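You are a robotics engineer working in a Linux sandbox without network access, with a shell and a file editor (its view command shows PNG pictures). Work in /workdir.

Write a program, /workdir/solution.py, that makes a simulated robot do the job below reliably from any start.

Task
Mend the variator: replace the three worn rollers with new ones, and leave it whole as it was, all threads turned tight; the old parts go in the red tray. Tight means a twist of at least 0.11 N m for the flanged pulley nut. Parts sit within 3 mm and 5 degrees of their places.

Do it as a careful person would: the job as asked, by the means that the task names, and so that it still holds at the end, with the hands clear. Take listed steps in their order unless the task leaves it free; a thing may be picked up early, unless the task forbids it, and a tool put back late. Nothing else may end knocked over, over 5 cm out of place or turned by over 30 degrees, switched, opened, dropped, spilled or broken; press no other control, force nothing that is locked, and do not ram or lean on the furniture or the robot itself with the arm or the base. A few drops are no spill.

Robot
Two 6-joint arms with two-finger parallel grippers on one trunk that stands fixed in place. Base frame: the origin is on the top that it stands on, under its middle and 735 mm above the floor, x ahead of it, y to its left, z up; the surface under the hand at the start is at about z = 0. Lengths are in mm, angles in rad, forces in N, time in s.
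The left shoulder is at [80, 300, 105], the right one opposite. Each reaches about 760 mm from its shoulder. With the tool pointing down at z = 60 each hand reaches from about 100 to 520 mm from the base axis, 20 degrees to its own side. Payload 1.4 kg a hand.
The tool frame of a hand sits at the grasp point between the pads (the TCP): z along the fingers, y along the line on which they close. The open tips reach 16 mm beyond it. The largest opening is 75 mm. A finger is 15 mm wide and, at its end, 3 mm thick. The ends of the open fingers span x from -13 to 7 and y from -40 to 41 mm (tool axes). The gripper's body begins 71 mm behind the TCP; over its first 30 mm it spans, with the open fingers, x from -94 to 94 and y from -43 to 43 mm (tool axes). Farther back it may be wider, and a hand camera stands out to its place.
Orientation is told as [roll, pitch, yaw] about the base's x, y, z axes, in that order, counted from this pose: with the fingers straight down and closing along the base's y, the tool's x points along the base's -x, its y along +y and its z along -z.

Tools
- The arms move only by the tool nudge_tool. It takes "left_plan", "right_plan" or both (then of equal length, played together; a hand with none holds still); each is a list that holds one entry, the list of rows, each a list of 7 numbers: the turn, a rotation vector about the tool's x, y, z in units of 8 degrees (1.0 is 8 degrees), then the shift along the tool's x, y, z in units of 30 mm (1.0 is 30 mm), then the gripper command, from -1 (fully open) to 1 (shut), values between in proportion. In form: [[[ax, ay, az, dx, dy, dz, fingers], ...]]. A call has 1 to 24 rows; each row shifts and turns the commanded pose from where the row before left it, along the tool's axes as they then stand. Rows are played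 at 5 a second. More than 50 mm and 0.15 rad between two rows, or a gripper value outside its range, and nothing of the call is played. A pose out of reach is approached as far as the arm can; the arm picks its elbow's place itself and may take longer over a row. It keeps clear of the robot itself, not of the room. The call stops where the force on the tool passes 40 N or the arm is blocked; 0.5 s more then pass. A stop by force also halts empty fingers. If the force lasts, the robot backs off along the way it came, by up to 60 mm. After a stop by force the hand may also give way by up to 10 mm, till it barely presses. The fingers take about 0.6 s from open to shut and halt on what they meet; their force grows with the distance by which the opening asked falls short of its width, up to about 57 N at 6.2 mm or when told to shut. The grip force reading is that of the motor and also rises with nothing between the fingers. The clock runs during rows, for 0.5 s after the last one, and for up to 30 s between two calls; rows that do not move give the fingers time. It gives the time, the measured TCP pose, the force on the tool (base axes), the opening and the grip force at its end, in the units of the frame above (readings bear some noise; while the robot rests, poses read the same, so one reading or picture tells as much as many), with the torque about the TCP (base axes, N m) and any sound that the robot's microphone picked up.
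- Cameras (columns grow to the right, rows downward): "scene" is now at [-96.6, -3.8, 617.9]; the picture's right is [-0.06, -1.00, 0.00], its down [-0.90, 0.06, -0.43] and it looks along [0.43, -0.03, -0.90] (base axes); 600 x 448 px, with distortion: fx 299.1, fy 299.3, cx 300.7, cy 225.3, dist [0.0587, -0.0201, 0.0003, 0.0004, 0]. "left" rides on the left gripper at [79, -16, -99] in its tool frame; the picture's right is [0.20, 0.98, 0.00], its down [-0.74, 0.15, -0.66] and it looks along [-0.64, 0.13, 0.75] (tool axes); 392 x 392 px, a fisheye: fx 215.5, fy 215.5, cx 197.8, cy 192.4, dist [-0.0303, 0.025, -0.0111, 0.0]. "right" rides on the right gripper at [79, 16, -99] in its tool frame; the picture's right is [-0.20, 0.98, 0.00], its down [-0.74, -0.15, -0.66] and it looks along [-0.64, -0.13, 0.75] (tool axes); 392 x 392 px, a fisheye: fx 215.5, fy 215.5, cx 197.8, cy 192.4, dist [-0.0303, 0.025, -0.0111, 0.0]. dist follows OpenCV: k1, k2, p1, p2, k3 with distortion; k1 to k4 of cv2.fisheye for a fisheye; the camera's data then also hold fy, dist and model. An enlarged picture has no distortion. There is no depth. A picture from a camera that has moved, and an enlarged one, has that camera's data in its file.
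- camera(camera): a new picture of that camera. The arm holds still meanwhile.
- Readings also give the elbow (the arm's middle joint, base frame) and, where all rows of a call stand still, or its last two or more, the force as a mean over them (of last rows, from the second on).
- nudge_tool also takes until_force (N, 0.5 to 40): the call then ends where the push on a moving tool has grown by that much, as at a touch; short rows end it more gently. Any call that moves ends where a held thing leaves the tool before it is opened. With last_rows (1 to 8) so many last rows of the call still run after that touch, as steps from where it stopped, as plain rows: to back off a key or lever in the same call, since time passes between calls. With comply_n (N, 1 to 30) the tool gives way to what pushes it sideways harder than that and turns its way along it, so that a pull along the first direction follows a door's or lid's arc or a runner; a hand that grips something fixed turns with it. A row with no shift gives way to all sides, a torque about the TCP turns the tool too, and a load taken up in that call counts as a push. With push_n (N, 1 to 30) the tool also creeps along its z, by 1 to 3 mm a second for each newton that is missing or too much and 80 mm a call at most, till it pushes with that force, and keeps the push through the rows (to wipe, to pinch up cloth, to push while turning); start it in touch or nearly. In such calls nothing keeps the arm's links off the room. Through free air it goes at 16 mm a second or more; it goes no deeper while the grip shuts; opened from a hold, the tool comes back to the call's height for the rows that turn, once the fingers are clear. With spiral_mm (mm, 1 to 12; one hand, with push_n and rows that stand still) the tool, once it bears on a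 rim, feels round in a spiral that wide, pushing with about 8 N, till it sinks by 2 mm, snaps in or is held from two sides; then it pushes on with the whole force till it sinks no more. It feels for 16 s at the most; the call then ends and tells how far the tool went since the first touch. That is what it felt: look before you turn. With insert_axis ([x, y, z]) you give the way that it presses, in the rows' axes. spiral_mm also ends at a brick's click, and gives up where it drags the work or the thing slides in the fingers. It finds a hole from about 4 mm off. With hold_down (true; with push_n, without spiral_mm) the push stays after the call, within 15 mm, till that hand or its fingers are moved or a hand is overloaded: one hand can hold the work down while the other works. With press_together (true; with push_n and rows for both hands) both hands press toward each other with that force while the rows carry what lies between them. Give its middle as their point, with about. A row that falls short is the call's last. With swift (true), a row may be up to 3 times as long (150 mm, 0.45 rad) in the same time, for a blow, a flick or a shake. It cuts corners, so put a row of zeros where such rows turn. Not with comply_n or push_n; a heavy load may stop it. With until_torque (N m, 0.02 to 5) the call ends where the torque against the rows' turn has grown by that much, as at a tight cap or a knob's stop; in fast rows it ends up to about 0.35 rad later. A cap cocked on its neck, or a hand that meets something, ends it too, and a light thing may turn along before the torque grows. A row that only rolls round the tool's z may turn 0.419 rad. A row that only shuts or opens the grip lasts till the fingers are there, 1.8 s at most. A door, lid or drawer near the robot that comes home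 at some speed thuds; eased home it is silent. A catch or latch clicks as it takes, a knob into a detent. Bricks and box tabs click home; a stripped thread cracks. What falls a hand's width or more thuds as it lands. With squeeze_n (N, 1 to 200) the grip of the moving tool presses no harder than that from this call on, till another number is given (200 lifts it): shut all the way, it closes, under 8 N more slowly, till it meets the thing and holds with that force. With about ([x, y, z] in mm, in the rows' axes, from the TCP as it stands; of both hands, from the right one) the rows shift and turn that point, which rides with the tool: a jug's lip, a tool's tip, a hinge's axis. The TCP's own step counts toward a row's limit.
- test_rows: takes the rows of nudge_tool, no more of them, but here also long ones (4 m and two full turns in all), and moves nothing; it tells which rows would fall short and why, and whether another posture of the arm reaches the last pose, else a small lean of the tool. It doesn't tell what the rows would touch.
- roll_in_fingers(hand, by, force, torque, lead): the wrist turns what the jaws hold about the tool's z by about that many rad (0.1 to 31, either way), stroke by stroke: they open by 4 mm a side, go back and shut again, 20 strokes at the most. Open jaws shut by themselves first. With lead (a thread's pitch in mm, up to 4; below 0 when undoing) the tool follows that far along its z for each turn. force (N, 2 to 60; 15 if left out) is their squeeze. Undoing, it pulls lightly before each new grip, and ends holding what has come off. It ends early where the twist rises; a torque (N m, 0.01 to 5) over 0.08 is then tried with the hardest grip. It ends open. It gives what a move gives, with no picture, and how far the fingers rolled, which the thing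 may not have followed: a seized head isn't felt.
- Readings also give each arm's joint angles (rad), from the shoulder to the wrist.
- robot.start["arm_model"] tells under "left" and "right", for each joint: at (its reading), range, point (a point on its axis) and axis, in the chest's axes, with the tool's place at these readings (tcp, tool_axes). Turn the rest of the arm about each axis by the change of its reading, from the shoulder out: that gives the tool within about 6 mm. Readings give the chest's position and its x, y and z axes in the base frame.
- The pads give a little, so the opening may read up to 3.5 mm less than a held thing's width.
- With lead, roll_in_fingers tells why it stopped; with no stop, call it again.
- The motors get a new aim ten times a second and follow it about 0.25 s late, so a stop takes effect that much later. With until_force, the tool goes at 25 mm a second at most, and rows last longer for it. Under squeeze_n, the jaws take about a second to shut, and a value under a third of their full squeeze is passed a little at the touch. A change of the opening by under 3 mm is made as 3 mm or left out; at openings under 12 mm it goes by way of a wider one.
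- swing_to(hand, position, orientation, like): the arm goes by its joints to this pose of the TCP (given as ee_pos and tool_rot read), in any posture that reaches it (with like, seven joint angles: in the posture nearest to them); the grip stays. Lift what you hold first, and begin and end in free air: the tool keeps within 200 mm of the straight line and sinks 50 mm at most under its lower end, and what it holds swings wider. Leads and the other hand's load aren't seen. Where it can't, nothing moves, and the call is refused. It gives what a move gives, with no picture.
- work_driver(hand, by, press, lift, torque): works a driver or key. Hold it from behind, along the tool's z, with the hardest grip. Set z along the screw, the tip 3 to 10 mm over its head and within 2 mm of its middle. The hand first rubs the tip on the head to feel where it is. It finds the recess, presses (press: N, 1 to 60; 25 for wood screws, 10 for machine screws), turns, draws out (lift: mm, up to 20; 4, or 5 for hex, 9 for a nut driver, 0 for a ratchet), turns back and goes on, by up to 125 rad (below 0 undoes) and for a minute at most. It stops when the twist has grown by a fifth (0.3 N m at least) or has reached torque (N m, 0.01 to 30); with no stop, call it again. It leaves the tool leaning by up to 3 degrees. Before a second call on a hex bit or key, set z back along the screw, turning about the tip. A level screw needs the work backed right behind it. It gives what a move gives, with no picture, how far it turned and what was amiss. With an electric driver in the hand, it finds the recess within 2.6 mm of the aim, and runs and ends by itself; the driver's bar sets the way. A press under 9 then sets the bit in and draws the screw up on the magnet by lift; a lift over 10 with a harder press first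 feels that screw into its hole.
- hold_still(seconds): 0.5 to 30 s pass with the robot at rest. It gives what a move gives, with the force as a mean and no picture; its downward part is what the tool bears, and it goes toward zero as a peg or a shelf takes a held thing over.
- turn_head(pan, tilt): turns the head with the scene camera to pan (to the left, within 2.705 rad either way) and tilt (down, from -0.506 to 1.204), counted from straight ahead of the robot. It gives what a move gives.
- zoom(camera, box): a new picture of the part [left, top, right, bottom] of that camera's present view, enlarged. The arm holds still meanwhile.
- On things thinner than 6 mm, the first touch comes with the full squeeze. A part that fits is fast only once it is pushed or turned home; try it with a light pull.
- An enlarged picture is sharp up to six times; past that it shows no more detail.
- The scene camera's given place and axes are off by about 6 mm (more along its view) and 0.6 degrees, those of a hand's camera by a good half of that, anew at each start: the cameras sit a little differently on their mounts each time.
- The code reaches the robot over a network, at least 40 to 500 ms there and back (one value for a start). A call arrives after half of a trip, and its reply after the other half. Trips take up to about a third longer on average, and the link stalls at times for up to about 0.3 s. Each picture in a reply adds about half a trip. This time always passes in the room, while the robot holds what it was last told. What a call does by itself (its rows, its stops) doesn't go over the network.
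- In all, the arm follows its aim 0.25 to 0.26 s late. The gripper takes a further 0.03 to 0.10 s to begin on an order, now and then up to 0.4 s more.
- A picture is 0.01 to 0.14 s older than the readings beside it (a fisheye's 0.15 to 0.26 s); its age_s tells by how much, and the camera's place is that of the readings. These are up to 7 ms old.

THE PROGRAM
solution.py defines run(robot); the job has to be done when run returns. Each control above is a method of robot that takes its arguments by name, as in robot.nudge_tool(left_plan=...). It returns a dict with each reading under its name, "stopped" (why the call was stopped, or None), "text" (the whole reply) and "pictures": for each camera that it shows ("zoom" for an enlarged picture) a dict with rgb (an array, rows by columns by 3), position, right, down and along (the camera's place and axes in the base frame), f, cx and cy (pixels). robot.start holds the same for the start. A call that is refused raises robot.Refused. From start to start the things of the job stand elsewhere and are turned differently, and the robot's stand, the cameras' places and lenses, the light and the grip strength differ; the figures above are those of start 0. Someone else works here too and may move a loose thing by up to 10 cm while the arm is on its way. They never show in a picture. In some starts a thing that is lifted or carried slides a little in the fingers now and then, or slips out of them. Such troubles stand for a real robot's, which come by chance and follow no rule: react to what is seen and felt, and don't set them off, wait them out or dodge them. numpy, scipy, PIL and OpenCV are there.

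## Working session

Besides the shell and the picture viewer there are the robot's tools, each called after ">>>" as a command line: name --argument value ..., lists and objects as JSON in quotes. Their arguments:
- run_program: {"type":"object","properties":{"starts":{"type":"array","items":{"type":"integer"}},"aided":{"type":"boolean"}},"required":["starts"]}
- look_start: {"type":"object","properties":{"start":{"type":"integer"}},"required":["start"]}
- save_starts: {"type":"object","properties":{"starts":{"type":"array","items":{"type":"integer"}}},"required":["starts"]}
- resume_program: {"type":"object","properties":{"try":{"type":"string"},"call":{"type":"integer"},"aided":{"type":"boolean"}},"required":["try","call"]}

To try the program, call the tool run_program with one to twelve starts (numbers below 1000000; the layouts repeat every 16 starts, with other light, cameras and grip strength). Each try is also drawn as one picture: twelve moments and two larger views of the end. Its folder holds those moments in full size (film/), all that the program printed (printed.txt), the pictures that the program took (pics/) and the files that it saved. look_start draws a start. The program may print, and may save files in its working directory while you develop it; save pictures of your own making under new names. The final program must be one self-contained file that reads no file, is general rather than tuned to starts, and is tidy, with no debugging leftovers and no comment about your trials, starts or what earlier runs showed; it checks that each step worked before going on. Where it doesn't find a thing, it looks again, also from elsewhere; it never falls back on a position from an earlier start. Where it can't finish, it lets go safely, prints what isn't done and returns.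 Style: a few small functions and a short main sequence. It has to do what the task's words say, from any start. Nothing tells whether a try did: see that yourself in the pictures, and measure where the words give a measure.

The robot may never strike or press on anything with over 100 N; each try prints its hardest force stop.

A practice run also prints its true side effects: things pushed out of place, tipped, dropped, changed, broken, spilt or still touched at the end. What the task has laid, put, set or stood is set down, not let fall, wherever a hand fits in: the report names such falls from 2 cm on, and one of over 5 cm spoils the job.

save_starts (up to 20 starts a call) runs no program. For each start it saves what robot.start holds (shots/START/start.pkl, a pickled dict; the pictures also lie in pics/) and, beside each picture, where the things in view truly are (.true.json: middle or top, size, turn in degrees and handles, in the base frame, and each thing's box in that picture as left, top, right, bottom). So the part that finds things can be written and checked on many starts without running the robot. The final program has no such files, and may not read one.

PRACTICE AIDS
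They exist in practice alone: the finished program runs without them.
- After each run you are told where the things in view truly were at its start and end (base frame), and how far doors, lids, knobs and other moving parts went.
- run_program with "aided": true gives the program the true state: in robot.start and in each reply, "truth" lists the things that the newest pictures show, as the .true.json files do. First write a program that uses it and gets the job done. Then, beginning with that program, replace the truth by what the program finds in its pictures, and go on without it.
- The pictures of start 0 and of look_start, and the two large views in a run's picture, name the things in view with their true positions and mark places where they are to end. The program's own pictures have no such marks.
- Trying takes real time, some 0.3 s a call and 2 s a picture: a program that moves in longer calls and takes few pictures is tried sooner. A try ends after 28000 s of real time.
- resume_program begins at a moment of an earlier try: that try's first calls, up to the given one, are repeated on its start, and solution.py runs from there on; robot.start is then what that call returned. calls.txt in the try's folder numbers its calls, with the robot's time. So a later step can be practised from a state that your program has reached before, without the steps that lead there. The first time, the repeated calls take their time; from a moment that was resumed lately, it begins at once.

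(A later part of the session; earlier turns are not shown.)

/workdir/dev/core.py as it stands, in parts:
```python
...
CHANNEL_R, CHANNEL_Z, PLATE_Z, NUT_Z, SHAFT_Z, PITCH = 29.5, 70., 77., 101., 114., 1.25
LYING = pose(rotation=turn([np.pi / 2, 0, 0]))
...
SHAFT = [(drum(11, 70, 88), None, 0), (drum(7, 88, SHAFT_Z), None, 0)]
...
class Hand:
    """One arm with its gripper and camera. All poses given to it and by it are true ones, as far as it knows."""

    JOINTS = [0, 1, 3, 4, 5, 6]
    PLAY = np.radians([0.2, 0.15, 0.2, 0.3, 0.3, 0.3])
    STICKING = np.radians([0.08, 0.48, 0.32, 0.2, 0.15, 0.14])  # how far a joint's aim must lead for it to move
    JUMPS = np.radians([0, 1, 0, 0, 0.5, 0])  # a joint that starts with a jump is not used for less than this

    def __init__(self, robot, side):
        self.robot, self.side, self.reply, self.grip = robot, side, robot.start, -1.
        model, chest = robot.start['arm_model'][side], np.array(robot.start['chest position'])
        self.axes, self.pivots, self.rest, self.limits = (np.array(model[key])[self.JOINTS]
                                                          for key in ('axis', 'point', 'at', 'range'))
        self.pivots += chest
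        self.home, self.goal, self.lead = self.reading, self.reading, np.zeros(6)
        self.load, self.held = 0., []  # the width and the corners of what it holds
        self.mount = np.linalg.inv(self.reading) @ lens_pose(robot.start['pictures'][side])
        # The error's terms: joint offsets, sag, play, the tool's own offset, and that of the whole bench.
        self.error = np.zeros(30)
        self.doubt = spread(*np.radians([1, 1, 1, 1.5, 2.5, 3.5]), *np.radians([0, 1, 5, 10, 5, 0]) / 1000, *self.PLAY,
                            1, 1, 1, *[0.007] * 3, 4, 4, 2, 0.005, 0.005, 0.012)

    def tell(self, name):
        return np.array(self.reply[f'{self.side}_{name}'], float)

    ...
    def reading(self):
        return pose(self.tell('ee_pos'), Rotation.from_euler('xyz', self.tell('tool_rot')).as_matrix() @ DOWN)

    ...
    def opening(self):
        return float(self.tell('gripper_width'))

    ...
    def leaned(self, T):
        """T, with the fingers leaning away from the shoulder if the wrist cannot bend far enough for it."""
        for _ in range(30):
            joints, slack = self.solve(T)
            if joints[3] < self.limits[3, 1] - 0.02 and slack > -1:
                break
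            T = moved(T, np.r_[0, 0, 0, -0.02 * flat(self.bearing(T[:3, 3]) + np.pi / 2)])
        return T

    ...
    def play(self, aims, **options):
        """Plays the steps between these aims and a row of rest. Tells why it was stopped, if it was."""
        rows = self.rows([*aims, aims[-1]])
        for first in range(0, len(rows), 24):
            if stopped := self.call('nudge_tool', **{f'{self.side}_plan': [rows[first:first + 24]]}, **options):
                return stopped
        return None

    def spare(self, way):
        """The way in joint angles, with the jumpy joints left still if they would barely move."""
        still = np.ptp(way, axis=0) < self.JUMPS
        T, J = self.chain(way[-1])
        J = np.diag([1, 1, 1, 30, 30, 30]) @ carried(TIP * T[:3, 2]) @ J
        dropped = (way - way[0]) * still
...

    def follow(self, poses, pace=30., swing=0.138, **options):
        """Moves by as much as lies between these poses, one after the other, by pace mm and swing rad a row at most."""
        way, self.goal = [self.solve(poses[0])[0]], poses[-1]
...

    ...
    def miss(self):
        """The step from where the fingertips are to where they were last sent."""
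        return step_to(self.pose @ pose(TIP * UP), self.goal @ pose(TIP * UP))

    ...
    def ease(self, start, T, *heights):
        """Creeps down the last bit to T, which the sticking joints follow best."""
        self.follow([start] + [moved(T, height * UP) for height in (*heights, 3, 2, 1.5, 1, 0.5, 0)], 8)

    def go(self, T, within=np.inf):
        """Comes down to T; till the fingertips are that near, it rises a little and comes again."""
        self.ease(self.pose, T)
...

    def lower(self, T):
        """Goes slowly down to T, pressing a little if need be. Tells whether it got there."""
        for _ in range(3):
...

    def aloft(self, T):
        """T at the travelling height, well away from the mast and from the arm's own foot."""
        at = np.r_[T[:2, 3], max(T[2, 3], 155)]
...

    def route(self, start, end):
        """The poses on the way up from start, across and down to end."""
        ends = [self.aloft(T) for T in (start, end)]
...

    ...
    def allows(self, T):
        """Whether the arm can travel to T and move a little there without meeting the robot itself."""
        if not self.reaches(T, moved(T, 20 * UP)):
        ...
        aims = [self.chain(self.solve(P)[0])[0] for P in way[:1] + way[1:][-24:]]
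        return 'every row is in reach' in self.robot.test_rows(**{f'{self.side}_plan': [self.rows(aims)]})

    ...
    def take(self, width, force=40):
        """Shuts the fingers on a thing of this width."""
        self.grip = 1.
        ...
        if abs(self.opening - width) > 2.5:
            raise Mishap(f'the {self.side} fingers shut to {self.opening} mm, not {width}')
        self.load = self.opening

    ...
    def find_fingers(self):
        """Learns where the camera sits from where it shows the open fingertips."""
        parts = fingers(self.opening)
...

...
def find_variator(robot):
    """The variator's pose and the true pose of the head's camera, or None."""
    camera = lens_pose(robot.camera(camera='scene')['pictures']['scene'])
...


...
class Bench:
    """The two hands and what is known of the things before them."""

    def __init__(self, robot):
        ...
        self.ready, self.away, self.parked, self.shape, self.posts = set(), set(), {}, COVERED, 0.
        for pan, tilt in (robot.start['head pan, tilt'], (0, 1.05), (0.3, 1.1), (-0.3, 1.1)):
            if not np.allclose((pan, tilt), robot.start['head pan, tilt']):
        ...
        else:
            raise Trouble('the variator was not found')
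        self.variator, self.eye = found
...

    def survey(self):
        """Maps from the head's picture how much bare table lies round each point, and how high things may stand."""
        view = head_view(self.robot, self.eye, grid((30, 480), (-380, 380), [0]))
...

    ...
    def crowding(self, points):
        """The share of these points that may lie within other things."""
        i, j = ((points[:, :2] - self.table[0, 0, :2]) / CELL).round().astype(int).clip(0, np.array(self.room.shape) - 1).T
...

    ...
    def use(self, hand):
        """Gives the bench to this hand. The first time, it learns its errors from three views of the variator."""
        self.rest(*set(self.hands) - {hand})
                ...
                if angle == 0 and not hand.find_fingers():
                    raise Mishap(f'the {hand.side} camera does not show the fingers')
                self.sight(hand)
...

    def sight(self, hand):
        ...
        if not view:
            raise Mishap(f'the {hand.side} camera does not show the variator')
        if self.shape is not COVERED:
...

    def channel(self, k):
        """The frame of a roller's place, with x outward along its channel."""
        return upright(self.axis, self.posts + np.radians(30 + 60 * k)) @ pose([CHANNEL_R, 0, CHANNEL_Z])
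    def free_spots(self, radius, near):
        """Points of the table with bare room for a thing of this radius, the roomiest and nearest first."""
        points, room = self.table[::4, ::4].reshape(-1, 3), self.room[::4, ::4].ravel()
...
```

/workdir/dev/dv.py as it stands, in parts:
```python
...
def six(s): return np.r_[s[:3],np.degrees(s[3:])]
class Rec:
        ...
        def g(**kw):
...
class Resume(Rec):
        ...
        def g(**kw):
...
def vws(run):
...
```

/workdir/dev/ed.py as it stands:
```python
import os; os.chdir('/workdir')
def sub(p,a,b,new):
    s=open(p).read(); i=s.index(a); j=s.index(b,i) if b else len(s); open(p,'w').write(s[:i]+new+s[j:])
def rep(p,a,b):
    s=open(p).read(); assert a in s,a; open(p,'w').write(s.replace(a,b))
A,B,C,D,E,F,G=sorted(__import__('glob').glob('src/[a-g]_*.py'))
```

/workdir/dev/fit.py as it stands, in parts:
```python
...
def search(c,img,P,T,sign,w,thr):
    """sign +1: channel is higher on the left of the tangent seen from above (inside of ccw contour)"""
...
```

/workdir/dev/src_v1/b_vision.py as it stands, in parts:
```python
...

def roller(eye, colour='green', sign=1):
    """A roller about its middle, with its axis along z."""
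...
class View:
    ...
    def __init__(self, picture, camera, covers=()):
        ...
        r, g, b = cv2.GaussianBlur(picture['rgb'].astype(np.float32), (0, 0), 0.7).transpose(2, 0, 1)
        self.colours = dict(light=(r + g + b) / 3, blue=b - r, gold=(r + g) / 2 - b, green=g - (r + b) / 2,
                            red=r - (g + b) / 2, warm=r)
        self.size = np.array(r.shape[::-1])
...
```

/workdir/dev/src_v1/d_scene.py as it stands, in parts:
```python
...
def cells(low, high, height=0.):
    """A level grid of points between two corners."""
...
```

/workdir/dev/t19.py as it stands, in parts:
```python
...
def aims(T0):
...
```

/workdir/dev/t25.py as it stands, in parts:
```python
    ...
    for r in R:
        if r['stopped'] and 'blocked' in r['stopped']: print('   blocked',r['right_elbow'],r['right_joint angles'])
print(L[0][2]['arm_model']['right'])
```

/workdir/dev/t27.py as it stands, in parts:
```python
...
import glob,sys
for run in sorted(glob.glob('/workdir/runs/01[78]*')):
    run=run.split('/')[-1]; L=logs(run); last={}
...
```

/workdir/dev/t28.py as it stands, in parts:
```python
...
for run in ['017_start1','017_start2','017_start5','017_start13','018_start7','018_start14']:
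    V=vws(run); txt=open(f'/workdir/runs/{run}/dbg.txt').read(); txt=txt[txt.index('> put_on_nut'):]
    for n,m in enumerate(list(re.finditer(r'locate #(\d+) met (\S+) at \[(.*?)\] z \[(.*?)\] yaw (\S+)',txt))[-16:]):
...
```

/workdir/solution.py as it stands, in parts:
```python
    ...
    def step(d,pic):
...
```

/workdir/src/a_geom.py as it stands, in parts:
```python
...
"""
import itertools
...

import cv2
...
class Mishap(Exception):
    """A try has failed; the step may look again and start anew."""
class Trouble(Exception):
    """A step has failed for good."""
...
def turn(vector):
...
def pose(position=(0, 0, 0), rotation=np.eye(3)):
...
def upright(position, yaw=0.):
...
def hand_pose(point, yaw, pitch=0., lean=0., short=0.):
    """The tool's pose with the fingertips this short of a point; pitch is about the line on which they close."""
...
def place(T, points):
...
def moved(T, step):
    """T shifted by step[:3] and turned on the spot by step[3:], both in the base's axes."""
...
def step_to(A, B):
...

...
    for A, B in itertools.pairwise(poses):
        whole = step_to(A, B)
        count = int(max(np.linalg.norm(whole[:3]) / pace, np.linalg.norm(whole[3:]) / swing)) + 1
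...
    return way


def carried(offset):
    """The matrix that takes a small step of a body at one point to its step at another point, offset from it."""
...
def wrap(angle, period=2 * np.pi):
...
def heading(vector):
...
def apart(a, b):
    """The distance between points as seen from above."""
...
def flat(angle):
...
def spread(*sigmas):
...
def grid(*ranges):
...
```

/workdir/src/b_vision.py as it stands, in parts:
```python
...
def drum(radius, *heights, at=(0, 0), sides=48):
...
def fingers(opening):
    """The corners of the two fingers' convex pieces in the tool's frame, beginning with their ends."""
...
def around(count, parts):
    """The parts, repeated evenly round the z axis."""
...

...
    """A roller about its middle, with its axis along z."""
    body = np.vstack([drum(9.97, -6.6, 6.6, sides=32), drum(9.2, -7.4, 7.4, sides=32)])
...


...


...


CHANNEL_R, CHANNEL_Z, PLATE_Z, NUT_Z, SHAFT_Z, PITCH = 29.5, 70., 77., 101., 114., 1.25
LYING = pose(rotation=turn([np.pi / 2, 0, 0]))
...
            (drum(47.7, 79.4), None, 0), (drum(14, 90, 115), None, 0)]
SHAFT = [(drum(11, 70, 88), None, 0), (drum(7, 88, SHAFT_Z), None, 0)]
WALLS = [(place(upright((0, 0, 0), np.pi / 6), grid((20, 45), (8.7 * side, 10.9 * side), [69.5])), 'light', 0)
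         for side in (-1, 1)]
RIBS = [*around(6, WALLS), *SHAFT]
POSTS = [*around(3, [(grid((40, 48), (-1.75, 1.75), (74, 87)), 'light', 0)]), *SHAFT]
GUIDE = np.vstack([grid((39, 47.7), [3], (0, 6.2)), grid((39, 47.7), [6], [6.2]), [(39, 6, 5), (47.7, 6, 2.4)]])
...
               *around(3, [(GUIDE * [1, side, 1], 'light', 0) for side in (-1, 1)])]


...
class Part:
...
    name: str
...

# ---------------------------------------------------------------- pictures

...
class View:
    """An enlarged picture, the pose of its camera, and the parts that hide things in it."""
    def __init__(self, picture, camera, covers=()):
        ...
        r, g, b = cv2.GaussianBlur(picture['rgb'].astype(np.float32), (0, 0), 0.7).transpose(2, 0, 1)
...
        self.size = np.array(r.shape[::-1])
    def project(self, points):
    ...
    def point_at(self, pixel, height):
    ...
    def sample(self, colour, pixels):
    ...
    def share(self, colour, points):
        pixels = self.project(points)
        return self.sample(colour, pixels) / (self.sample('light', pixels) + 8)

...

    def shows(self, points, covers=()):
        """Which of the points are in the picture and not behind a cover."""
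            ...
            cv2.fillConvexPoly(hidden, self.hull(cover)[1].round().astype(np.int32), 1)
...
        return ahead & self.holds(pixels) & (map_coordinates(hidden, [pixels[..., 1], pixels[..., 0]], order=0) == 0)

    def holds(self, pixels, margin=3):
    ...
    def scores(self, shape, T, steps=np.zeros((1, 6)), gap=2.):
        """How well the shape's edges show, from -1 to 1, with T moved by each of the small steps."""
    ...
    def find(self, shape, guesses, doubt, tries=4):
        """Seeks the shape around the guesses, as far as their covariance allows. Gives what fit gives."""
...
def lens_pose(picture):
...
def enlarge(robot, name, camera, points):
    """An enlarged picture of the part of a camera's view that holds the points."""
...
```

```bash
cd /workdir/dev && cat > t29.py <<'E'
from dv import *
import re,glob
for run in sorted(glob.glob('/workdir/runs/01[78]*')):
    run=run.split('/')[-1]; V=vws(run); txt=open(f'/workdir/runs/{run}/dbg.txt').read()
    m=re.search(r'see_nut = \[(.*?)\]',txt); ax=np.array(m[1].split(),float)*[1,1,0]
    cls={'new':[],'worn':[],'none':[]}; fits=[]
    for m in re.finditer(r'> find_posts #(\d+)\n.*\n  = (\{.*\}) posts (\S+)',txt):
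        v=V[int(m[1])]; ch=eval(m[2]); p=np.radians(float(m[3]))
        for c,ks in ch.items():
            for k in ks:
                F=upright(ax,p+np.radians(30+60*k))@pose([CHANNEL_R,0,CHANNEL_Z])
                P=place(F,grid(np.arange(-5,6),np.arange(-5,6),[7])); P=P[v.shows(P,[ax+s[0] for s in SHAFT])]
                cls[c].append([np.median(v.share(q,P)) for q in('green','blue')])
                if c=='new':
                    v.covers=[ax+s[0] for s in SHAFT]+[place(F,grid((-14,20),(s*8.7,s*10.9),(-15,-.5))) for s in (-1,1)]
                    T,_,met=v.find(lambda e:roller(e)[:1],[F@LYING],spread(2,2,.5,.08,.08,.08)); d=step_to(LYING,np.linalg.inv(F)@T); fits.append([met,*np.abs(six(d))]); v.covers=[]
    S=V[[k for k in V if V[k].rgb.shape[1]==600][2]]; wood=[np.median(S.share(q,cells((60,-200),(360,200)))) for q in('green','blue')]
    print(run[4:],*[f'{c} g[{np.min(a,0)[0]:.2f},{np.max(a,0)[0]:.2f}] b[{np.min(a,0)[1]:.2f},{np.max(a,0)[1]:.2f}]' for c,a in cls.items()],'wood',np.round(wood,2),'\n      fit min met %.2f'%np.min(fits,0)[0],'max',np.max(fits,0)[1:].round(1))
E
python3 t29.py | head -30
```

```text
start1 new g[0.56,0.67] b[0.18,0.21] worn g[-0.04,-0.03] b[-0.25,-0.22] none g[-0.01,-0.00] b[0.06,0.08] wood [-0.04 -0.44] 
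      fit min met 0.30 max [0.5 3.5 0.1 3.7 2.4 1.3]
start13 new g[0.59,0.68] b[0.10,0.14] worn g[-0.04,-0.04] b[-0.34,-0.32] none g[-0.01,0.00] b[-0.03,-0.02] wood [-0.05 -0.53] 
      fit min met 0.30 max [1.4 3.8 0.1 4.1 3.7 2.7]
start2 new g[0.58,0.67] b[0.22,0.25] worn g[-0.03,-0.03] b[-0.20,-0.16] none g[-0.01,0.01] b[0.12,0.15] wood [-0.03 -0.39] 
      fit min met 0.40 max [1.2 2.5 0.1 5.2 3.3 1.7]
start5 new g[0.53,0.67] b[0.12,0.17] worn g[-0.03,-0.03] b[-0.30,-0.27] none g[0.00,0.01] b[0.02,0.03] wood [-0.03 -0.48] 
      fit min met 0.25 max [1.6 3.4 0.1 4.9 3.3 3.2]
start0 new g[0.56,0.65] b[0.15,0.17] worn g[-0.04,-0.04] b[-0.29,-0.26] none g[-0.02,-0.00] b[0.02,0.03] wood [-0.05 -0.48] 
      fit min met 0.43 max [0.9 3.5 0.1 3.1 3.8 1.7]
start12 new g[0.58,0.66] b[0.16,0.19] worn g[-0.04,-0.03] b[-0.26,-0.24] none g[-0.01,0.00] b[0.04,0.06] wood [-0.04 -0.46] 
      fit min met 0.35 max [0.7 3.6 0.1 5.5 2.5 1.4]
start14 new g[0.57,0.65] b[0.21,0.24] worn g[-0.04,-0.04] b[-0.20,-0.18] none g[-0.02,-0.01] b[0.07,0.12] wood [-0.04 -0.4 ] 
      fit min met 0.30 max [1.  3.3 0.1 5.5 2.6 2.8]
start3 new g[0.59,0.69] b[0.15,0.19] worn g[-0.03,-0.02] b[-0.27,-0.25] none g[0.00,0.01] b[0.04,0.06] wood [-0.03 -0.46] 
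      fit min met 0.30 max [1.1 4.  0.1 5.7 3.3 2. ]
start7 new g[0.53,0.63] b[0.18,0.21] worn g[-0.06,-0.05] b[-0.25,-0.23] none g[-0.03,-0.02] b[0.06,0.07] wood [-0.06 -0.44] 
      fit min met 0.45 max [0.7 1.6 0.1 8.  3.4 3.2]
start9 new g[0.54,0.64] b[0.14,0.19] worn g[-0.05,-0.05] b[-0.28,-0.25] none g[-0.02,-0.01] b[0.04,0.05] wood [-0.05 -0.47] 
      fit min met 0.45 max [0.9 1.8 0.1 1.8 2.7 1.9]
```

```bash
cd /workdir && cp -r src dev/src_v1
cd dev && python3 - <<'E'
from ed import *
rep(A,'''import itertools
from collections import namedtuple
''','''import itertools
from contextlib import suppress
from dataclasses import dataclass
''')
rep(A,'''def carried(offset):''','''def stepped(poses, pace, swing):
    """The poses, with so many between them that no step is longer than pace or turns by more than swing."""
    way = [poses[0]]
    for A, B in itertools.pairwise(poses):
        whole = step_to(A, B)
        count = int(max(np.linalg.norm(whole[:3]) / pace, np.linalg.norm(whole[3:]) / swing)) + 1
        way += [moved(A, whole * (k + 1) / count) for k in range(count)]
    return way


def carried(offset):''')
sub(B,'def roller(eye','# ---------------------------------------------------------------- pictures','''def roller_shape(eye, colour='green', sign=1):
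    """A roller about its middle, with its axis along z."""
    body = np.vstack([drum(9.97, -6.6, 6.6, sides=32), drum(9.2, -7.4, 7.4, sides=32)])
    return [(body, colour, sign)] + [(drum(6.9, np.sign(eye[2]) * 7.5, sides=24), colour, -sign)] * int(abs(eye[2]) > 25)


def worn_shape(eye):
    return roller_shape(eye, 'blue', 0)[:1]


def nut_shape(eye):
    """The nut, standing on its flange."""
    flange, hexagon = (drum(13.6, 0.3, 1.7), 'brass', 1), (drum(10.97, 2, 14, sides=6), 'light', 0)
    if eye[2] < 0:
        return [hexagon, flange, (drum(6.2, 0), 'light', 0)]
    return [flange, hexagon, (drum(10.97, 14, sides=6), 'light', 0), (drum(6.2, 14), 'light', 0)]


CHANNEL_R, CHANNEL_Z, PLATE_Z, NUT_Z, SHAFT_Z, PITCH = 29.5, 70., 77., 101., 114., 1.25
LYING = pose(rotation=turn([np.pi / 2, 0, 0]))
VARIATOR = [(grid((-70, 70), (-70, 70), (0, 8)), 'blue', 1),
            *[(drum(5.3, 10, 12.4, at=at, sides=12), 'blue', -1) for at in grid((-59, 59), (-59, 59))],
            (drum(57.5, 32), None, 0), (drum(57.5, 57.3), 'light', 1), (drum(50.85, 73.25), 'light', 1),
            (drum(47.7, 79.4), None, 0), (drum(14, 90, 115), None, 0)]
SHAFT = [(drum(11, 70, 88), None, 0), (drum(7, 88, SHAFT_Z), None, 0)]
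WALLS = [(place(upright((0, 0, 0), np.pi / 6), grid((20, 45), (8.7 * side, 10.9 * side), [69.5])), 'light', 0)
         for side in (-1, 1)]
RIBS = [*around(6, WALLS), *SHAFT]
POSTS = [*around(3, [(grid((40, 48), (-1.75, 1.75), (74, 87)), 'light', 0)]), *SHAFT]
GUIDE = np.vstack([grid((39, 47.7), [3], (0, 6.2)), grid((39, 47.7), [6], [6.2]), [(39, 6, 5), (47.7, 6, 2.4)]])
PLATE_SHAPE = [(drum(47.6, 0.3, 2.4), 'steel', 1), (drum(14, 12, 24), None, 0),
               *around(3, [(grid((39, 49), (-3.1, 3.1), [4]), 'steel', -1)]),
               *around(3, [(GUIDE * [1, side, 1], 'light', 0) for side in (-1, 1)])]


@dataclass(eq=False)
class Part:
    """A thing that is carried. Its own z axis is the one that it is round about."""
    name: str
    shape: object
    hull: np.ndarray  # points that enclose it
    radius: float
    tilts: tuple  # how its axis may lean when it lies loose, beginning with the way that it should
    period: float  # the turn about its axis after which it looks the same; 0 if it is round
    tint: tuple  # the least and the most blue and green that it shows
    aside: tuple  # about where it is laid down for a while, on the left hand's side


NEW = Part('new roller', roller_shape, drum(10, -7.5, 7.5), 12, (np.pi / 2, 0), 0, ((-9, 0.25), (9, 9)), (140, 120))
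WORN = Part('worn roller', worn_shape, NEW.hull, 12, NEW.tilts, 0, ((-0.42, -0.1), (-0.15, 0.02)), (140, 120))
NUT = Part('nut', nut_shape, np.vstack([drum(13.6, 0, 2), drum(11, 14)]), 14, (0, 1.85, np.pi), np.pi / 3,
           ((-9, 0.05), (-0.62, 0.4)), (240, 300))
PLATE = Part('ramp plate', PLATE_SHAPE, np.vstack([drum(47.6, 0, 6), drum(14, 24)]), 48, (0, 0.22, 0.5, 0.8), 2 * np.pi / 3,
             ((-0.14, -0.06), (0.3, 0.06)), (120, 135))


def turns_of(part, T):
    """The part's pose T, turned in small steps about its own axis."""
    return [T @ upright((0, 0, 0), angle) for angle in np.arange(-0.5, 0.5, 0.1 if part is NUT else 0.04) * part.period]


''')
rep(B,'''        self.colours = dict(light=(r + g + b) / 3, blue=b - r, gold=(r + g) / 2 - b, green=g - (r + b) / 2,
                            red=r - (g + b) / 2, warm=r)''','''        self.colours = dict(light=(r + g + b) / 3, blue=b - r, green=g - (r + b) / 2, red=r - (g + b) / 2,
                            warm=r, steel=b - 1.6 * r, brass=390 * (g - b) / (r + g + b + 60))''')
rep(B,'''    def shows(self, points, covers=()):''','''    def tones(self, points):
        """The shares of blue and green and the logarithm of the light on a grid of points."""
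        light = np.log(self.sample('light', self.project(points)) + 8)
        return cv2.GaussianBlur(np.dstack([self.share('blue', points), self.share('green', points), light]), (0, 0), 0.8)

    def shows(self, points, covers=()):''')
rep(B,'''        pixels = self.project(points)
        return self.holds(pixels) & (map''','''        pixels, ahead = self.project(points), (points - self.camera[:3, 3]) @ self.camera[:3, 2] > 1
        return ahead & self.holds(pixels) & (map''')
E
cat > ../src/c_hand.py <<'E'
# ---------------------------------------------------------------- hands

class Hand:
    """One arm with its gripper and camera. All poses given to it and by it are true ones, as far as it knows."""

    JOINTS = [0, 1, 3, 4, 5, 6]
    PLAY = np.radians([0.2, 0.15, 0.2, 0.3, 0.3, 0.3])
    STICKING = np.radians([0.08, 0.48, 0.32, 0.2, 0.15, 0.14])  # how far a joint's aim must lead for it to move
    JUMPS = np.radians([0, 1, 0, 0, 0.5, 0])  # a joint that starts with a jump is not used for less than this
    ELBOW_Y = -365.  # beyond this an elbow would come near the wall at the bench's right end

    def __init__(self, robot, side):
        self.robot, self.side, self.reply = robot, side, robot.start
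        model, chest = robot.start['arm_model'][side], np.array(robot.start['chest position'])
        self.axes, self.pivots, self.rest, self.limits = (np.array(model[key])[self.JOINTS]
                                                          for key in ('axis', 'point', 'at', 'range'))
        self.pivots += chest
        self.home, self.goal, self.lead = self.reading, self.reading, np.zeros(6)
        self.mount = np.linalg.inv(self.reading) @ lens_pose(robot.start['pictures'][side])
        self.grip, self.wide, self.load = -1., 75., 0.  # the fingers' command, their last opening, the width gripped
        self.part = self.held = self.source = None  # what it carries, its pose in the hand, and where the hand took it
        # The error's terms: joint offsets, sag, play, the tool's own offset, and that of the whole bench.
        self.error = np.zeros(30)
        self.doubt = spread(*np.radians([1, 1, 1, 1.5, 2.5, 3.5]), *np.radians([0, 1, 5, 10, 5, 0]) / 1000, *self.PLAY,
                            1, 1, 1, *[0.007] * 3, 4, 4, 2, 0.005, 0.005, 0.012)

    def tell(self, name):
        return np.array(self.reply[f'{self.side}_{name}'], float)

    @property
    def reading(self):
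        return pose(self.tell('ee_pos'), Rotation.from_euler('xyz', self.tell('tool_rot')).as_matrix() @ DOWN)

    @property
    def joints(self):
        return self.tell('joint angles')[self.JOINTS]

    @property
    def opening(self):
        return float(self.tell('gripper_width'))

    @property
    def pose(self):
        return moved(self.reading, self.error_terms(self.joints) @ self.error)

    @property
    def miss(self):
        """The step from where the fingertips are to where they were last sent."""
        return step_to(self.pose @ pose(TIP * UP), self.goal @ pose(TIP * UP))

    def bearing(self, point):
        return heading(point - self.pivots[0])

    def chain(self, joints):
        """The tool's pose at these joint angles, its step for a turn of each joint, and the elbow's place."""
        T, axes, pivots = np.eye(4), [], []
        for axis, pivot, angle in zip(self.axes, self.pivots, joints - self.rest):
            axes.append(T[:3, :3] @ axis)
            pivots.append(place(T, pivot))
            R = turn(axis * angle)
            T = T @ pose(pivot - R @ pivot, R)
        T = T @ self.home
        return T, np.c_[np.cross(axes, T[:3, 3] - np.array(pivots)), axes].T, pivots[2]

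    def error_terms(self, joints):
        T, J, _ = self.chain(joints)
        lever = (carried(T[:3, :3] @ [-44, 0, -90]) @ J)[2]
        return np.hstack([J, J * lever, J, np.kron(np.eye(2), T[:3, :3]), carried(T[:3, 3] - [250, 0, 0])])

    def solve(self, T, joints=None):
        """The joint readings that bring the tool to T, and how far they stay from their limits (-1: there are none)."""
        if joints is None:
            bearing = self.bearing(T[:3, 3] - 44 * T[:3, 0] - 150 * T[:3, 2])
            roll = wrap(heading(T[:3, 1]) - np.pi / 2 - bearing)
            joints = np.array([bearing * self.axes[0, 2], 0.3, 1.5, 1.3, np.pi / 2, roll * self.axes[5, 2]])
        for _ in range(25):
            at, J, elbow = self.chain(joints)
            miss = step_to(moved(at, self.error_terms(joints) @ self.error), T)
            change = np.linalg.lstsq(J, miss, rcond=None)[0]
            joints = joints + change / max(1, np.abs(change).max() / 0.4)
            if np.abs(change).max() < 2e-4:
                slack = min(*(joints - self.limits[:, 0]), *(self.limits[:, 1] - joints), (elbow[1] - self.ELBOW_Y) / 260)
                return joints, max(slack, -0.9)
        return joints, -1.

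    def trace(self, poses):
        """The joint readings along these poses, and the least slack after the first."""
        way = [self.solve(poses[0], self.joints)]
        for T in poses[1:]:
            way.append(self.solve(T, way[-1][0]))
        return np.array([joints for joints, _ in way]), min(slack for _, slack in way[1:])

    def reaches(self, *poses, slack=0.03):
        return all(self.solve(T)[1] > slack for T in poses)

    def leaned(self, T):
        """T, with the fingers leaning away from the shoulder if the wrist cannot bend far enough for it."""
        for _ in range(40):
            joints, slack = self.solve(T)
            if joints[3] < self.limits[3, 1] - 0.02 and slack > -1:
                break
            T = moved(T, np.r_[0, 0, 0, -0.02 * flat(self.bearing(T[:3, 3]) + np.pi / 2)])
        return T

    def call(self, name, **arguments):
        before = self.joints
        self.reply = getattr(self.robot, name)(**arguments)
        change = np.linalg.norm(self.joints - before)
        keep = np.ones(30)
        keep[12:18] = np.exp(-change / 0.6)
        self.error *= keep
        self.doubt *= np.outer(keep, keep)
        self.doubt[12:18, 12:18] += spread(*self.PLAY) * (1 - keep[12] ** 2 + min(0.1, change * 20))
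        self.lead *= not self.reply['stopped']
        if self.load and self.opening < self.load / 2:
            name, self.load, self.part = self.part.name if self.part else 'part', 0., None
            raise Mishap(f'the {name} slipped out of the {self.side} hand')
        return self.reply['stopped']

    def rows(self, aims):
        steps = [step_to(np.eye(4), np.linalg.inv(A) @ B) for A, B in itertools.pairwise(aims)]
        return [[*map(float, np.r_[step[3:] / np.radians(8), step[:3] / 30]), float(self.grip)] for step in steps]

    def play(self, aims, **options):
        """Plays the steps between these aims and a row of rest. Tells why it was stopped, if it was."""
        rows = self.rows(stepped([*aims, aims[-1]], 48, 0.148))
        for first in range(0, len(rows), 24):
            if stopped := self.call('nudge_tool', **{f'{self.side}_plan': [rows[first:first + 24]]}, **options):
                return stopped
        return None

    def spare(self, way):
        """The way in joint angles, with the jumpy joints left still if they would barely move."""
        still = np.ptp(way, axis=0) < self.JUMPS
        T, J, _ = self.chain(way[-1])
        J = np.diag([1, 1, 1, 30, 30, 30]) @ carried(TIP * T[:3, 2]) @ J
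        dropped = (way - way[0]) * still
        return way - dropped + dropped @ (np.linalg.pinv(J * ~still) @ J).T

    def follow(self, poses, pace=30., swing=0.138, **options):
        """Moves by as much as lies between these poses, one after the other, by pace mm and swing rad a row at most."""
        way, slack = self.trace(stepped(poses, pace, swing))
        if slack == -1:
            raise Mishap(f'a way is out of reach of the {self.side} arm')
        self.goal, aims = poses[-1], [self.chain(way[0] + self.lead)[0]]
        for before, after in itertools.pairwise(self.spare(way)):
            self.lead = np.clip(self.lead + 5 * (after - before), -self.STICKING, self.STICKING)
            aims.append(self.chain(after + self.lead)[0])
        stopped = self.play(aims, **options)
        if stopped and not options:
            raise Mishap(f'the {self.side} arm was stopped ({stopped})')
        return stopped

    def check_arrival(self, within):
        if np.linalg.norm(self.miss[:3]) > within:
            raise Mishap(f'the {self.side} hand did not get where it should')

    def lift(self, height, pace=8.):
        pressed = moved(self.pose, np.clip(self.miss[2], -5, 0) * UP)
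        self.follow([pressed, self.leaned(moved(self.pose, height * UP))], pace)

    def ease(self, start, T, *heights):
        """Creeps down the last bit to T, which the sticking joints follow best."""
        self.follow([start] + [moved(T, height * UP) for height in (*heights, 3, 2, 1.5, 1, 0.5, 0)], 8)

    def go(self, T, within=5.):
        """Comes down to T; till the fingertips are that near, it rises a little and comes again."""
        self.ease(self.pose, T)
        for _ in range(3):
            if np.linalg.norm(self.miss * [1, 1, 0.35, 8, 8, 25]) > within:
                self.ease(moved(self.pose, 0.25 * self.miss), T, 8, 8)
        self.check_arrival(7)

    def lower(self, T):
        """Goes slowly down to T, pressing a little if need be. Tells whether it got there."""
        for _ in range(3):
            self.follow([self.pose, T], 1.5)
            if self.miss[2] > -1.5:
                break
        return self.miss[2] > -3

    def aloft(self, T):
        """T at the travelling height, well away from the mast and from the arm's own foot."""
        at = np.r_[T[:2, 3], max(T[2, 3], 155)]
        for centre, radius in ((np.zeros(3), 150), (self.pivots[0], 195)) * 3:
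            at += max(0, radius - apart(at, centre)) * flat(heading(at - centre))
        return self.leaned(pose(at, T[:3, :3]))

    def route(self, start, end):
        """The poses on the way up from start, across and down to end."""
        ends = [self.aloft(T) for T in (start, end)]
        first, last = (self.solve(T)[0] for T in ends)
        count = int(max(np.abs(last - first).max() / 0.26, apart(ends[0][:3, 3], ends[1][:3, 3]) / 64)) + 1
        across = []
        for share in np.linspace(0, 1, count + 1)[1:-1]:
            joints = first + share * (last - first)
            turned = moved(self.chain(joints)[0], self.error_terms(joints) @ self.error)
            across.append(self.aloft(pose(ends[0][:3, 3] * (1 - share) + ends[1][:3, 3] * share, turned[:3, :3])))
        up, down = (self.leaned(moved(T, max(0, 95 - T[2, 3]) * UP)) for T in (start, end))
        return [start, up, ends[0], *across, ends[1], down, self.leaned(end)]

    def travel(self, T):
        self.follow(self.route(self.pose, T), 33)
        self.check_arrival(25)

    def allows(self, T):
        """Whether the arm can travel to T and move a little there without meeting the robot itself."""
        if not self.reaches(T, moved(T, 32 * UP)):
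            return False
        near = [moved(T, 7 * flat(angle) - 4 * UP) for angle in np.arange(4) * np.pi / 2]
        way, slack = self.trace(self.route(self.pose, T) + near)
        rows = self.rows([self.chain(joints)[0] for joints in (way[0], *way[1:][-24:])])
        return slack > -0.03 and 'every row is in reach' in self.robot.test_rows(**{f'{self.side}_plan': [rows]})

    def open_to(self, width):
        self.part, self.load, self.wide, self.grip = None, 0., width, 1 - 2 * width / 75
        self.play([pose()])

    def take(self, width, force):
        """Shuts the fingers on a thing of this width."""
        self.grip = 1.
        self.play([pose()], squeeze_n=force)
        if abs(self.opening - width) > 2.2:
            raise Mishap(f'the {self.side} fingers shut to {self.opening} mm, not {width}')
        self.load = self.opening

    def look(self, points, covered=True):
        """An enlarged view of these points, in which the fingers and, if covered, the part in them hide things."""
        T, covers = self.pose, fingers(self.opening)
        if covered and self.part:
            covers.append(place(self.held, 1.04 * self.part.hull))
        picture = enlarge(self.robot, self.side, T @ self.mount, points)
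        return View(picture, T @ self.mount, [place(T, cover) for cover in covers])

    def spot(self, part, guesses, doubt):
        """The part's pose near the guesses from a new picture, or None."""
        margin = part.radius + 2 + 2.5 * np.sqrt(doubt.diagonal()[:3].max())
        region = np.vstack([drum(margin, 0, sides=8), drum(12, -10, 16, sides=4)])
        T, _, met = self.look(guesses[0][:3, 3] + region, False).find(part.shape, guesses, doubt)
        return T if met > 0.45 else None

    def locate(self, part, guesses, doubt):
        T = self.spot(part, guesses, doubt)
        if T is None:
            raise Mishap(f'the {self.side} camera does not show the {part.name} where it should be')
        return T

    def carry(self, part, T, source):
        """Notes that it now carries the part, which was at T when the hand was at source. The pads have squared it."""
        held = np.linalg.inv(source) @ T
        across = np.sign(held[1, 2]) * UP if abs(held[1, 2]) > 0.7 else flat(heading(held[1, :3]))
        self.held = pose(held[:3, 3] * [1, 0, 1], turn(np.cross(held[:3, :3] @ across, [0, 1, 0])) @ held[:3, :3])
        self.part, self.source = part, source

    def measure_held(self):
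        """Looks how the carried part sits in the fingers, where it may have slid."""
        T = self.pose
        axes = np.kron(np.eye(2), T[:3, :3])
        seen = self.spot(self.part, [T @ self.held], axes @ spread(2, 0.6, 2, 0.012, 0.03, 0.03) @ axes.T)
        if seen is not None:
            self.held = np.linalg.inv(T) @ seen

    def find_fingers(self):
        """Learns where the camera sits from where it shows the open fingertips."""
        parts = fingers(self.opening)
        shape = [(part, 'warm', -1) for part in parts[:2]] + [(part, None, 0) for part in parts[2:]]
        view = View(enlarge(self.robot, self.side, self.mount, grid((25, -20), (-55, 55), [TIP])), self.mount)
        T, _, met = view.find(shape, [pose()], spread(3.5, 3.5, 3.5, 1e-4, 1e-4, 1e-4))
        if met > 0.6:
            self.mount = np.linalg.inv(T) @ self.mount
        return met > 0.6

    def sight(self, variator):
        """Looks at the variator, whose pose is known, and learns the arm's error from it. Gives the view, or None."""
        view = self.look(place(variator, np.vstack([drum(82, 0, sides=8), drum(58, 95, sides=8)])))
        slope = -carried(variator[:3, 3] - self.pose[:3, 3]) @ self.error_terms(self.joints)
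        doubt = slope @ self.doubt @ slope.T + spread(*[0.05] * 3, *[3e-4] * 3)
        seen, left, met = view.find(VARIATOR, [variator], doubt)
        if met < 0.4:
            return None
        gain = self.doubt @ slope.T @ np.linalg.inv(doubt)
        self.doubt = self.doubt - gain @ (doubt - left) @ gain.T
        back = variator @ np.linalg.inv(seen)
        true = back @ self.pose
        for _ in range(2):
            self.error = self.error - gain @ carried(variator[:3, 3] - true[:3, 3]) @ step_to(self.pose, true)
        view.camera, view.covers = back @ view.camera, [place(back, cover) for cover in view.covers]
        return view


E
cat > ../src/d_scene.py <<'E'
# ---------------------------------------------------------------- the bench as the head sees it

CELL = 2.
TABLE = np.dstack(np.meshgrid(np.arange(0, 560, CELL), np.arange(-420, 420, CELL), [0], indexing='ij'))


def head_view(robot, camera, points):
    return View(enlarge(robot, 'scene', camera, points), camera)


def find_variator(robot):
    """The variator's pose and the true pose of the head's camera, or None."""
    camera = lens_pose(robot.camera(camera='scene')['pictures']['scene'])
    view = head_view(robot, camera, grid((40, 520), (-330, 330), [0]))
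    steps = grid(np.arange(-140, 190, 5), np.arange(-260, 260, 5), *[[0]] * 4)
    turns = [upright([250, 0, 0], yaw) for yaw in np.radians(np.arange(-45, 45, 6))]
    marks = np.array([view.scores(VARIATOR, T, steps, 4) for T in turns])
    k, j = np.unravel_index(marks.argmax(), marks.shape)
    rough = moved(turns[k], steps[j])
    view = head_view(robot, camera, place(rough, drum(115, 0, 90, sides=8)))
    seen, _, met = view.find(VARIATOR, [rough], spread(6, 6, 4, 0.008, 0.008, 0.06))
    if met < 0.5:
        return None
    # The variator stands upright on the table, so what is seen of its height and tilt is the camera's error.
    off = carried(camera[:3, 3] - seen[:3, 3])
    doubt = np.linalg.inv(off) @ spread(3.5, 3.5, 4.5, 0.006, 0.006, 0.006) @ np.linalg.inv(off).T
    tilt = step_to(upright([*seen[:2, 3], 0], heading(seen[:3, 0])), seen)[2:5]
    true = moved(seen, -doubt[:, 2:5] @ np.linalg.solve(doubt[2:5, 2:5], tilt))
    variator = upright([*true[:2, 3], 0], heading(true[:3, 0]))
    return variator, variator @ np.linalg.inv(seen) @ camera


def depth_in(mask):
    """For each cell of the table, how far it lies inside the mask."""
    return CELL * cv2.distanceTransform(np.pad(mask, 1).astype(np.uint8), cv2.DIST_L2, 5)[1:-1, 1:-1]


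def peak(mask):
    """The point of the table that lies deepest inside the mask, and how deep."""
    depth = depth_in(mask)
    best = np.unravel_index((cv2.GaussianBlur(depth, (0, 0), 1.5) * mask).argmax(), depth.shape)
    return TABLE[best], depth[best]


def tray_spot(view):
    """The point in the tray with the most room around it."""
    points = TABLE + 14 * UP
    spot, room = peak(view.shows(points) & (view.share('red', points) > 0.6))
    if room < 18:
        raise Mishap('the tray was not seen')
    return spot


class Bench:
    """The two hands and what is known of the things before them."""

    def __init__(self, robot):
        self.robot, self.hands = robot, [Hand(robot, side) for side in ('left', 'right')]
        for pan, tilt in (robot.start['head pan, tilt'], (0, 1.05), (0.3, 1.1), (-0.3, 1.1)):
            if not np.allclose((pan, tilt), robot.start['head pan, tilt']):
                robot.turn_head(pan=pan, tilt=tilt)
            if found := find_variator(robot):
                break
        else:
            raise Trouble('the variator was not found')
        self.variator, self.eye = found
        self.axis = self.variator[:3, 3]
        self.main = min(self.hands, key=lambda hand: apart(hand.pivots[0], self.axis))
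        self.ready, self.takers, self.tried = set(), [self.main], []  # hands that are calibrated, hands wanted, grips
        self.posts, self.first_posts, self.seated = 0., None, []  # how the sheave is and was turned, its rollers' hulls
        self.worn, self.binned, self.tight = 0, 0, False
        self.grey = np.median(self.close_view().share('blue', self.axis + drum(55, 57.3)))
        self.first_tones = self.survey().tones(TABLE + 12 * UP)
        self.open = self.heights == 0

    def close_view(self):
        return head_view(self.robot, self.eye, self.axis + drum(62, 55, 105, sides=8))

    def survey(self):
        """Maps from the head's picture how much bare table lies round each point, and how high things may stand."""
        view = head_view(self.robot, self.eye, grid((30, 480), (-380, 380), [0]))
        tones = cv2.GaussianBlur(view.tones(TABLE), (0, 0), 1.2)
        blue, green, light = np.abs(tones - np.median(tones[30:180, 105:-105], (0, 1))).transpose(2, 0, 1)
        wood = (blue < 0.2) & (green < 0.11) & view.shows(TABLE)
        bare = wood & (green < 0.037) & (light < 0.7)
        low = wood | (green > 0.2)
        self.room, self.overview = depth_in(bare), view
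        self.heights = np.where(bare, 0, np.where(low, 18, np.maximum(55, 1.5 * depth_in(~low))))
        self.level(place(self.variator, np.vstack([drum(100, 0), drum(55, 100)])))
        return view

    def level(self, hull):
        """Takes a thing off the map of heights."""
        self.heights[self.overview.shows(TABLE) & ~self.overview.shows(TABLE, [hull])] = 0

    def spots(self, part, view):
        """Where the view shows the part's colour in about its size, other than in its place; the plainest first."""
        points, spots = TABLE + 12 * UP, []
        tones = view.tones(points)
        tint = tones[..., :2] - [self.grey, 0]
        mask = ((tint > part.tint[0]) & (tint < part.tint[1])).all(-1)
        mask = cv2.morphologyEx(mask.astype(np.uint8), cv2.MORPH_CLOSE, np.ones((4, 4)), anchor=(1, 1)) > 0
        mask &= view.shows(points, self.seated) & (apart(points, (0, 0)) < 560)
        if part is not NEW:
            changed = (np.abs(tones - self.first_tones) > (0.1, 0.05, 0.3)).any(-1)
            mask &= changed if view is self.overview else self.open
        if part is PLATE:
            mask &= view.shows(points, [self.axis + drum(58, 30, 75)])
        if part is WORN:
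            mask &= depth_in(view.share('red', points) < 0.6) > 9
        for _ in range(5):
            at, depth = peak(mask)
            if depth < max(3.9, 0.35 * part.radius):
                break
            mask &= apart(points, at) > 1.4 * part.radius
            above = view.point_at(view.project(at + 12 * UP), 85)
            spots.append(above if apart(above, self.axis) < 52 else at + 12 * UP)
        return spots

    def clearance(self, points):
        """How far these points stay from the variator and the mast."""
        solids = [(self.axis, radius, top) for radius, top in ((57.5, 57.5), (51, 73.3), (11, 88), (7, SHAFT_Z))]
        solids += [(self.axis + out * flat(self.posts + k * 2 * np.pi / 3), 1.8, 89) for k in range(3) for out in (41, 44, 47)]
        solids += [((0, 0), 51, 15), ((0, 0), 28, 700)]
        base = (np.abs(place(np.linalg.inv(self.variator), points)) - [70, 70, 8]).max(1).min()
        return min(base, *(np.maximum(apart(points, at) - radius, points[:, 2] - top).min() for at, radius, top in solids))

    def crowding(self, points):
        """The share of these points that may lie within other things."""
        i, j = ((points - TABLE[0, 0])[:, :2] / CELL).round().astype(int).clip(0, np.array(self.room.shape) - 1).T
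        return np.mean((self.heights[i, j] > 0) & (points[:, 2] < self.heights[i, j] + 5))

    def free_spots(self, radius, near):
        """Points of the table with bare room for a thing of this radius, the roomiest and nearest first."""
        points, room = TABLE[::6, ::6].reshape(-1, 3), self.room[::6, ::6].ravel()
        cost = 0.15 * apart(points, near) - np.minimum(room, radius + 30)
        usable = (room > radius + 6) & (apart(points, (0, 0)) > 125) & (points[:, 0] > 50) & (points[:, 0] < 400)
        for hand in self.hands:
            usable &= apart(points, hand.pivots[0]) > 170
        return points[usable][np.argsort(cost[usable])]

    def channel(self, k):
        """The frame of a roller's place, with x outward along its channel."""
        return upright(self.axis, self.posts + np.radians(30 + 60 * k)) @ pose([CHANNEL_R, 0, CHANNEL_Z])

    def rest(self, *hands):
        for hand in hands:
            if apart(hand.pose[:3, 3], hand.home[:3, 3]) > 30:
                hand.travel(hand.home)

    def use(self, hand):
        """Gives the bench to this hand. The first time, it learns its errors from three views of the variator."""
        self.rest(*set(self.hands) - {hand})
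        if hand not in self.ready:
            found = False
            for angle in (0, 1.2, -1.2):
                hand.travel(hand_pose(self.axis + 142 * UP, hand.bearing(self.axis) + angle))
                found = found or hand.find_fingers()
                if found:
                    self.sight(hand)
            if not found:
                raise Mishap(f'the {hand.side} camera does not show the fingers')
            self.ready.add(hand)
        return hand

    def sight(self, hand):
        view = hand.sight(self.variator) or hand.sight(self.variator)
        if not view:
            raise Mishap(f'the {hand.side} camera does not show the variator')
        return view


E
```

```text
(no output)
```

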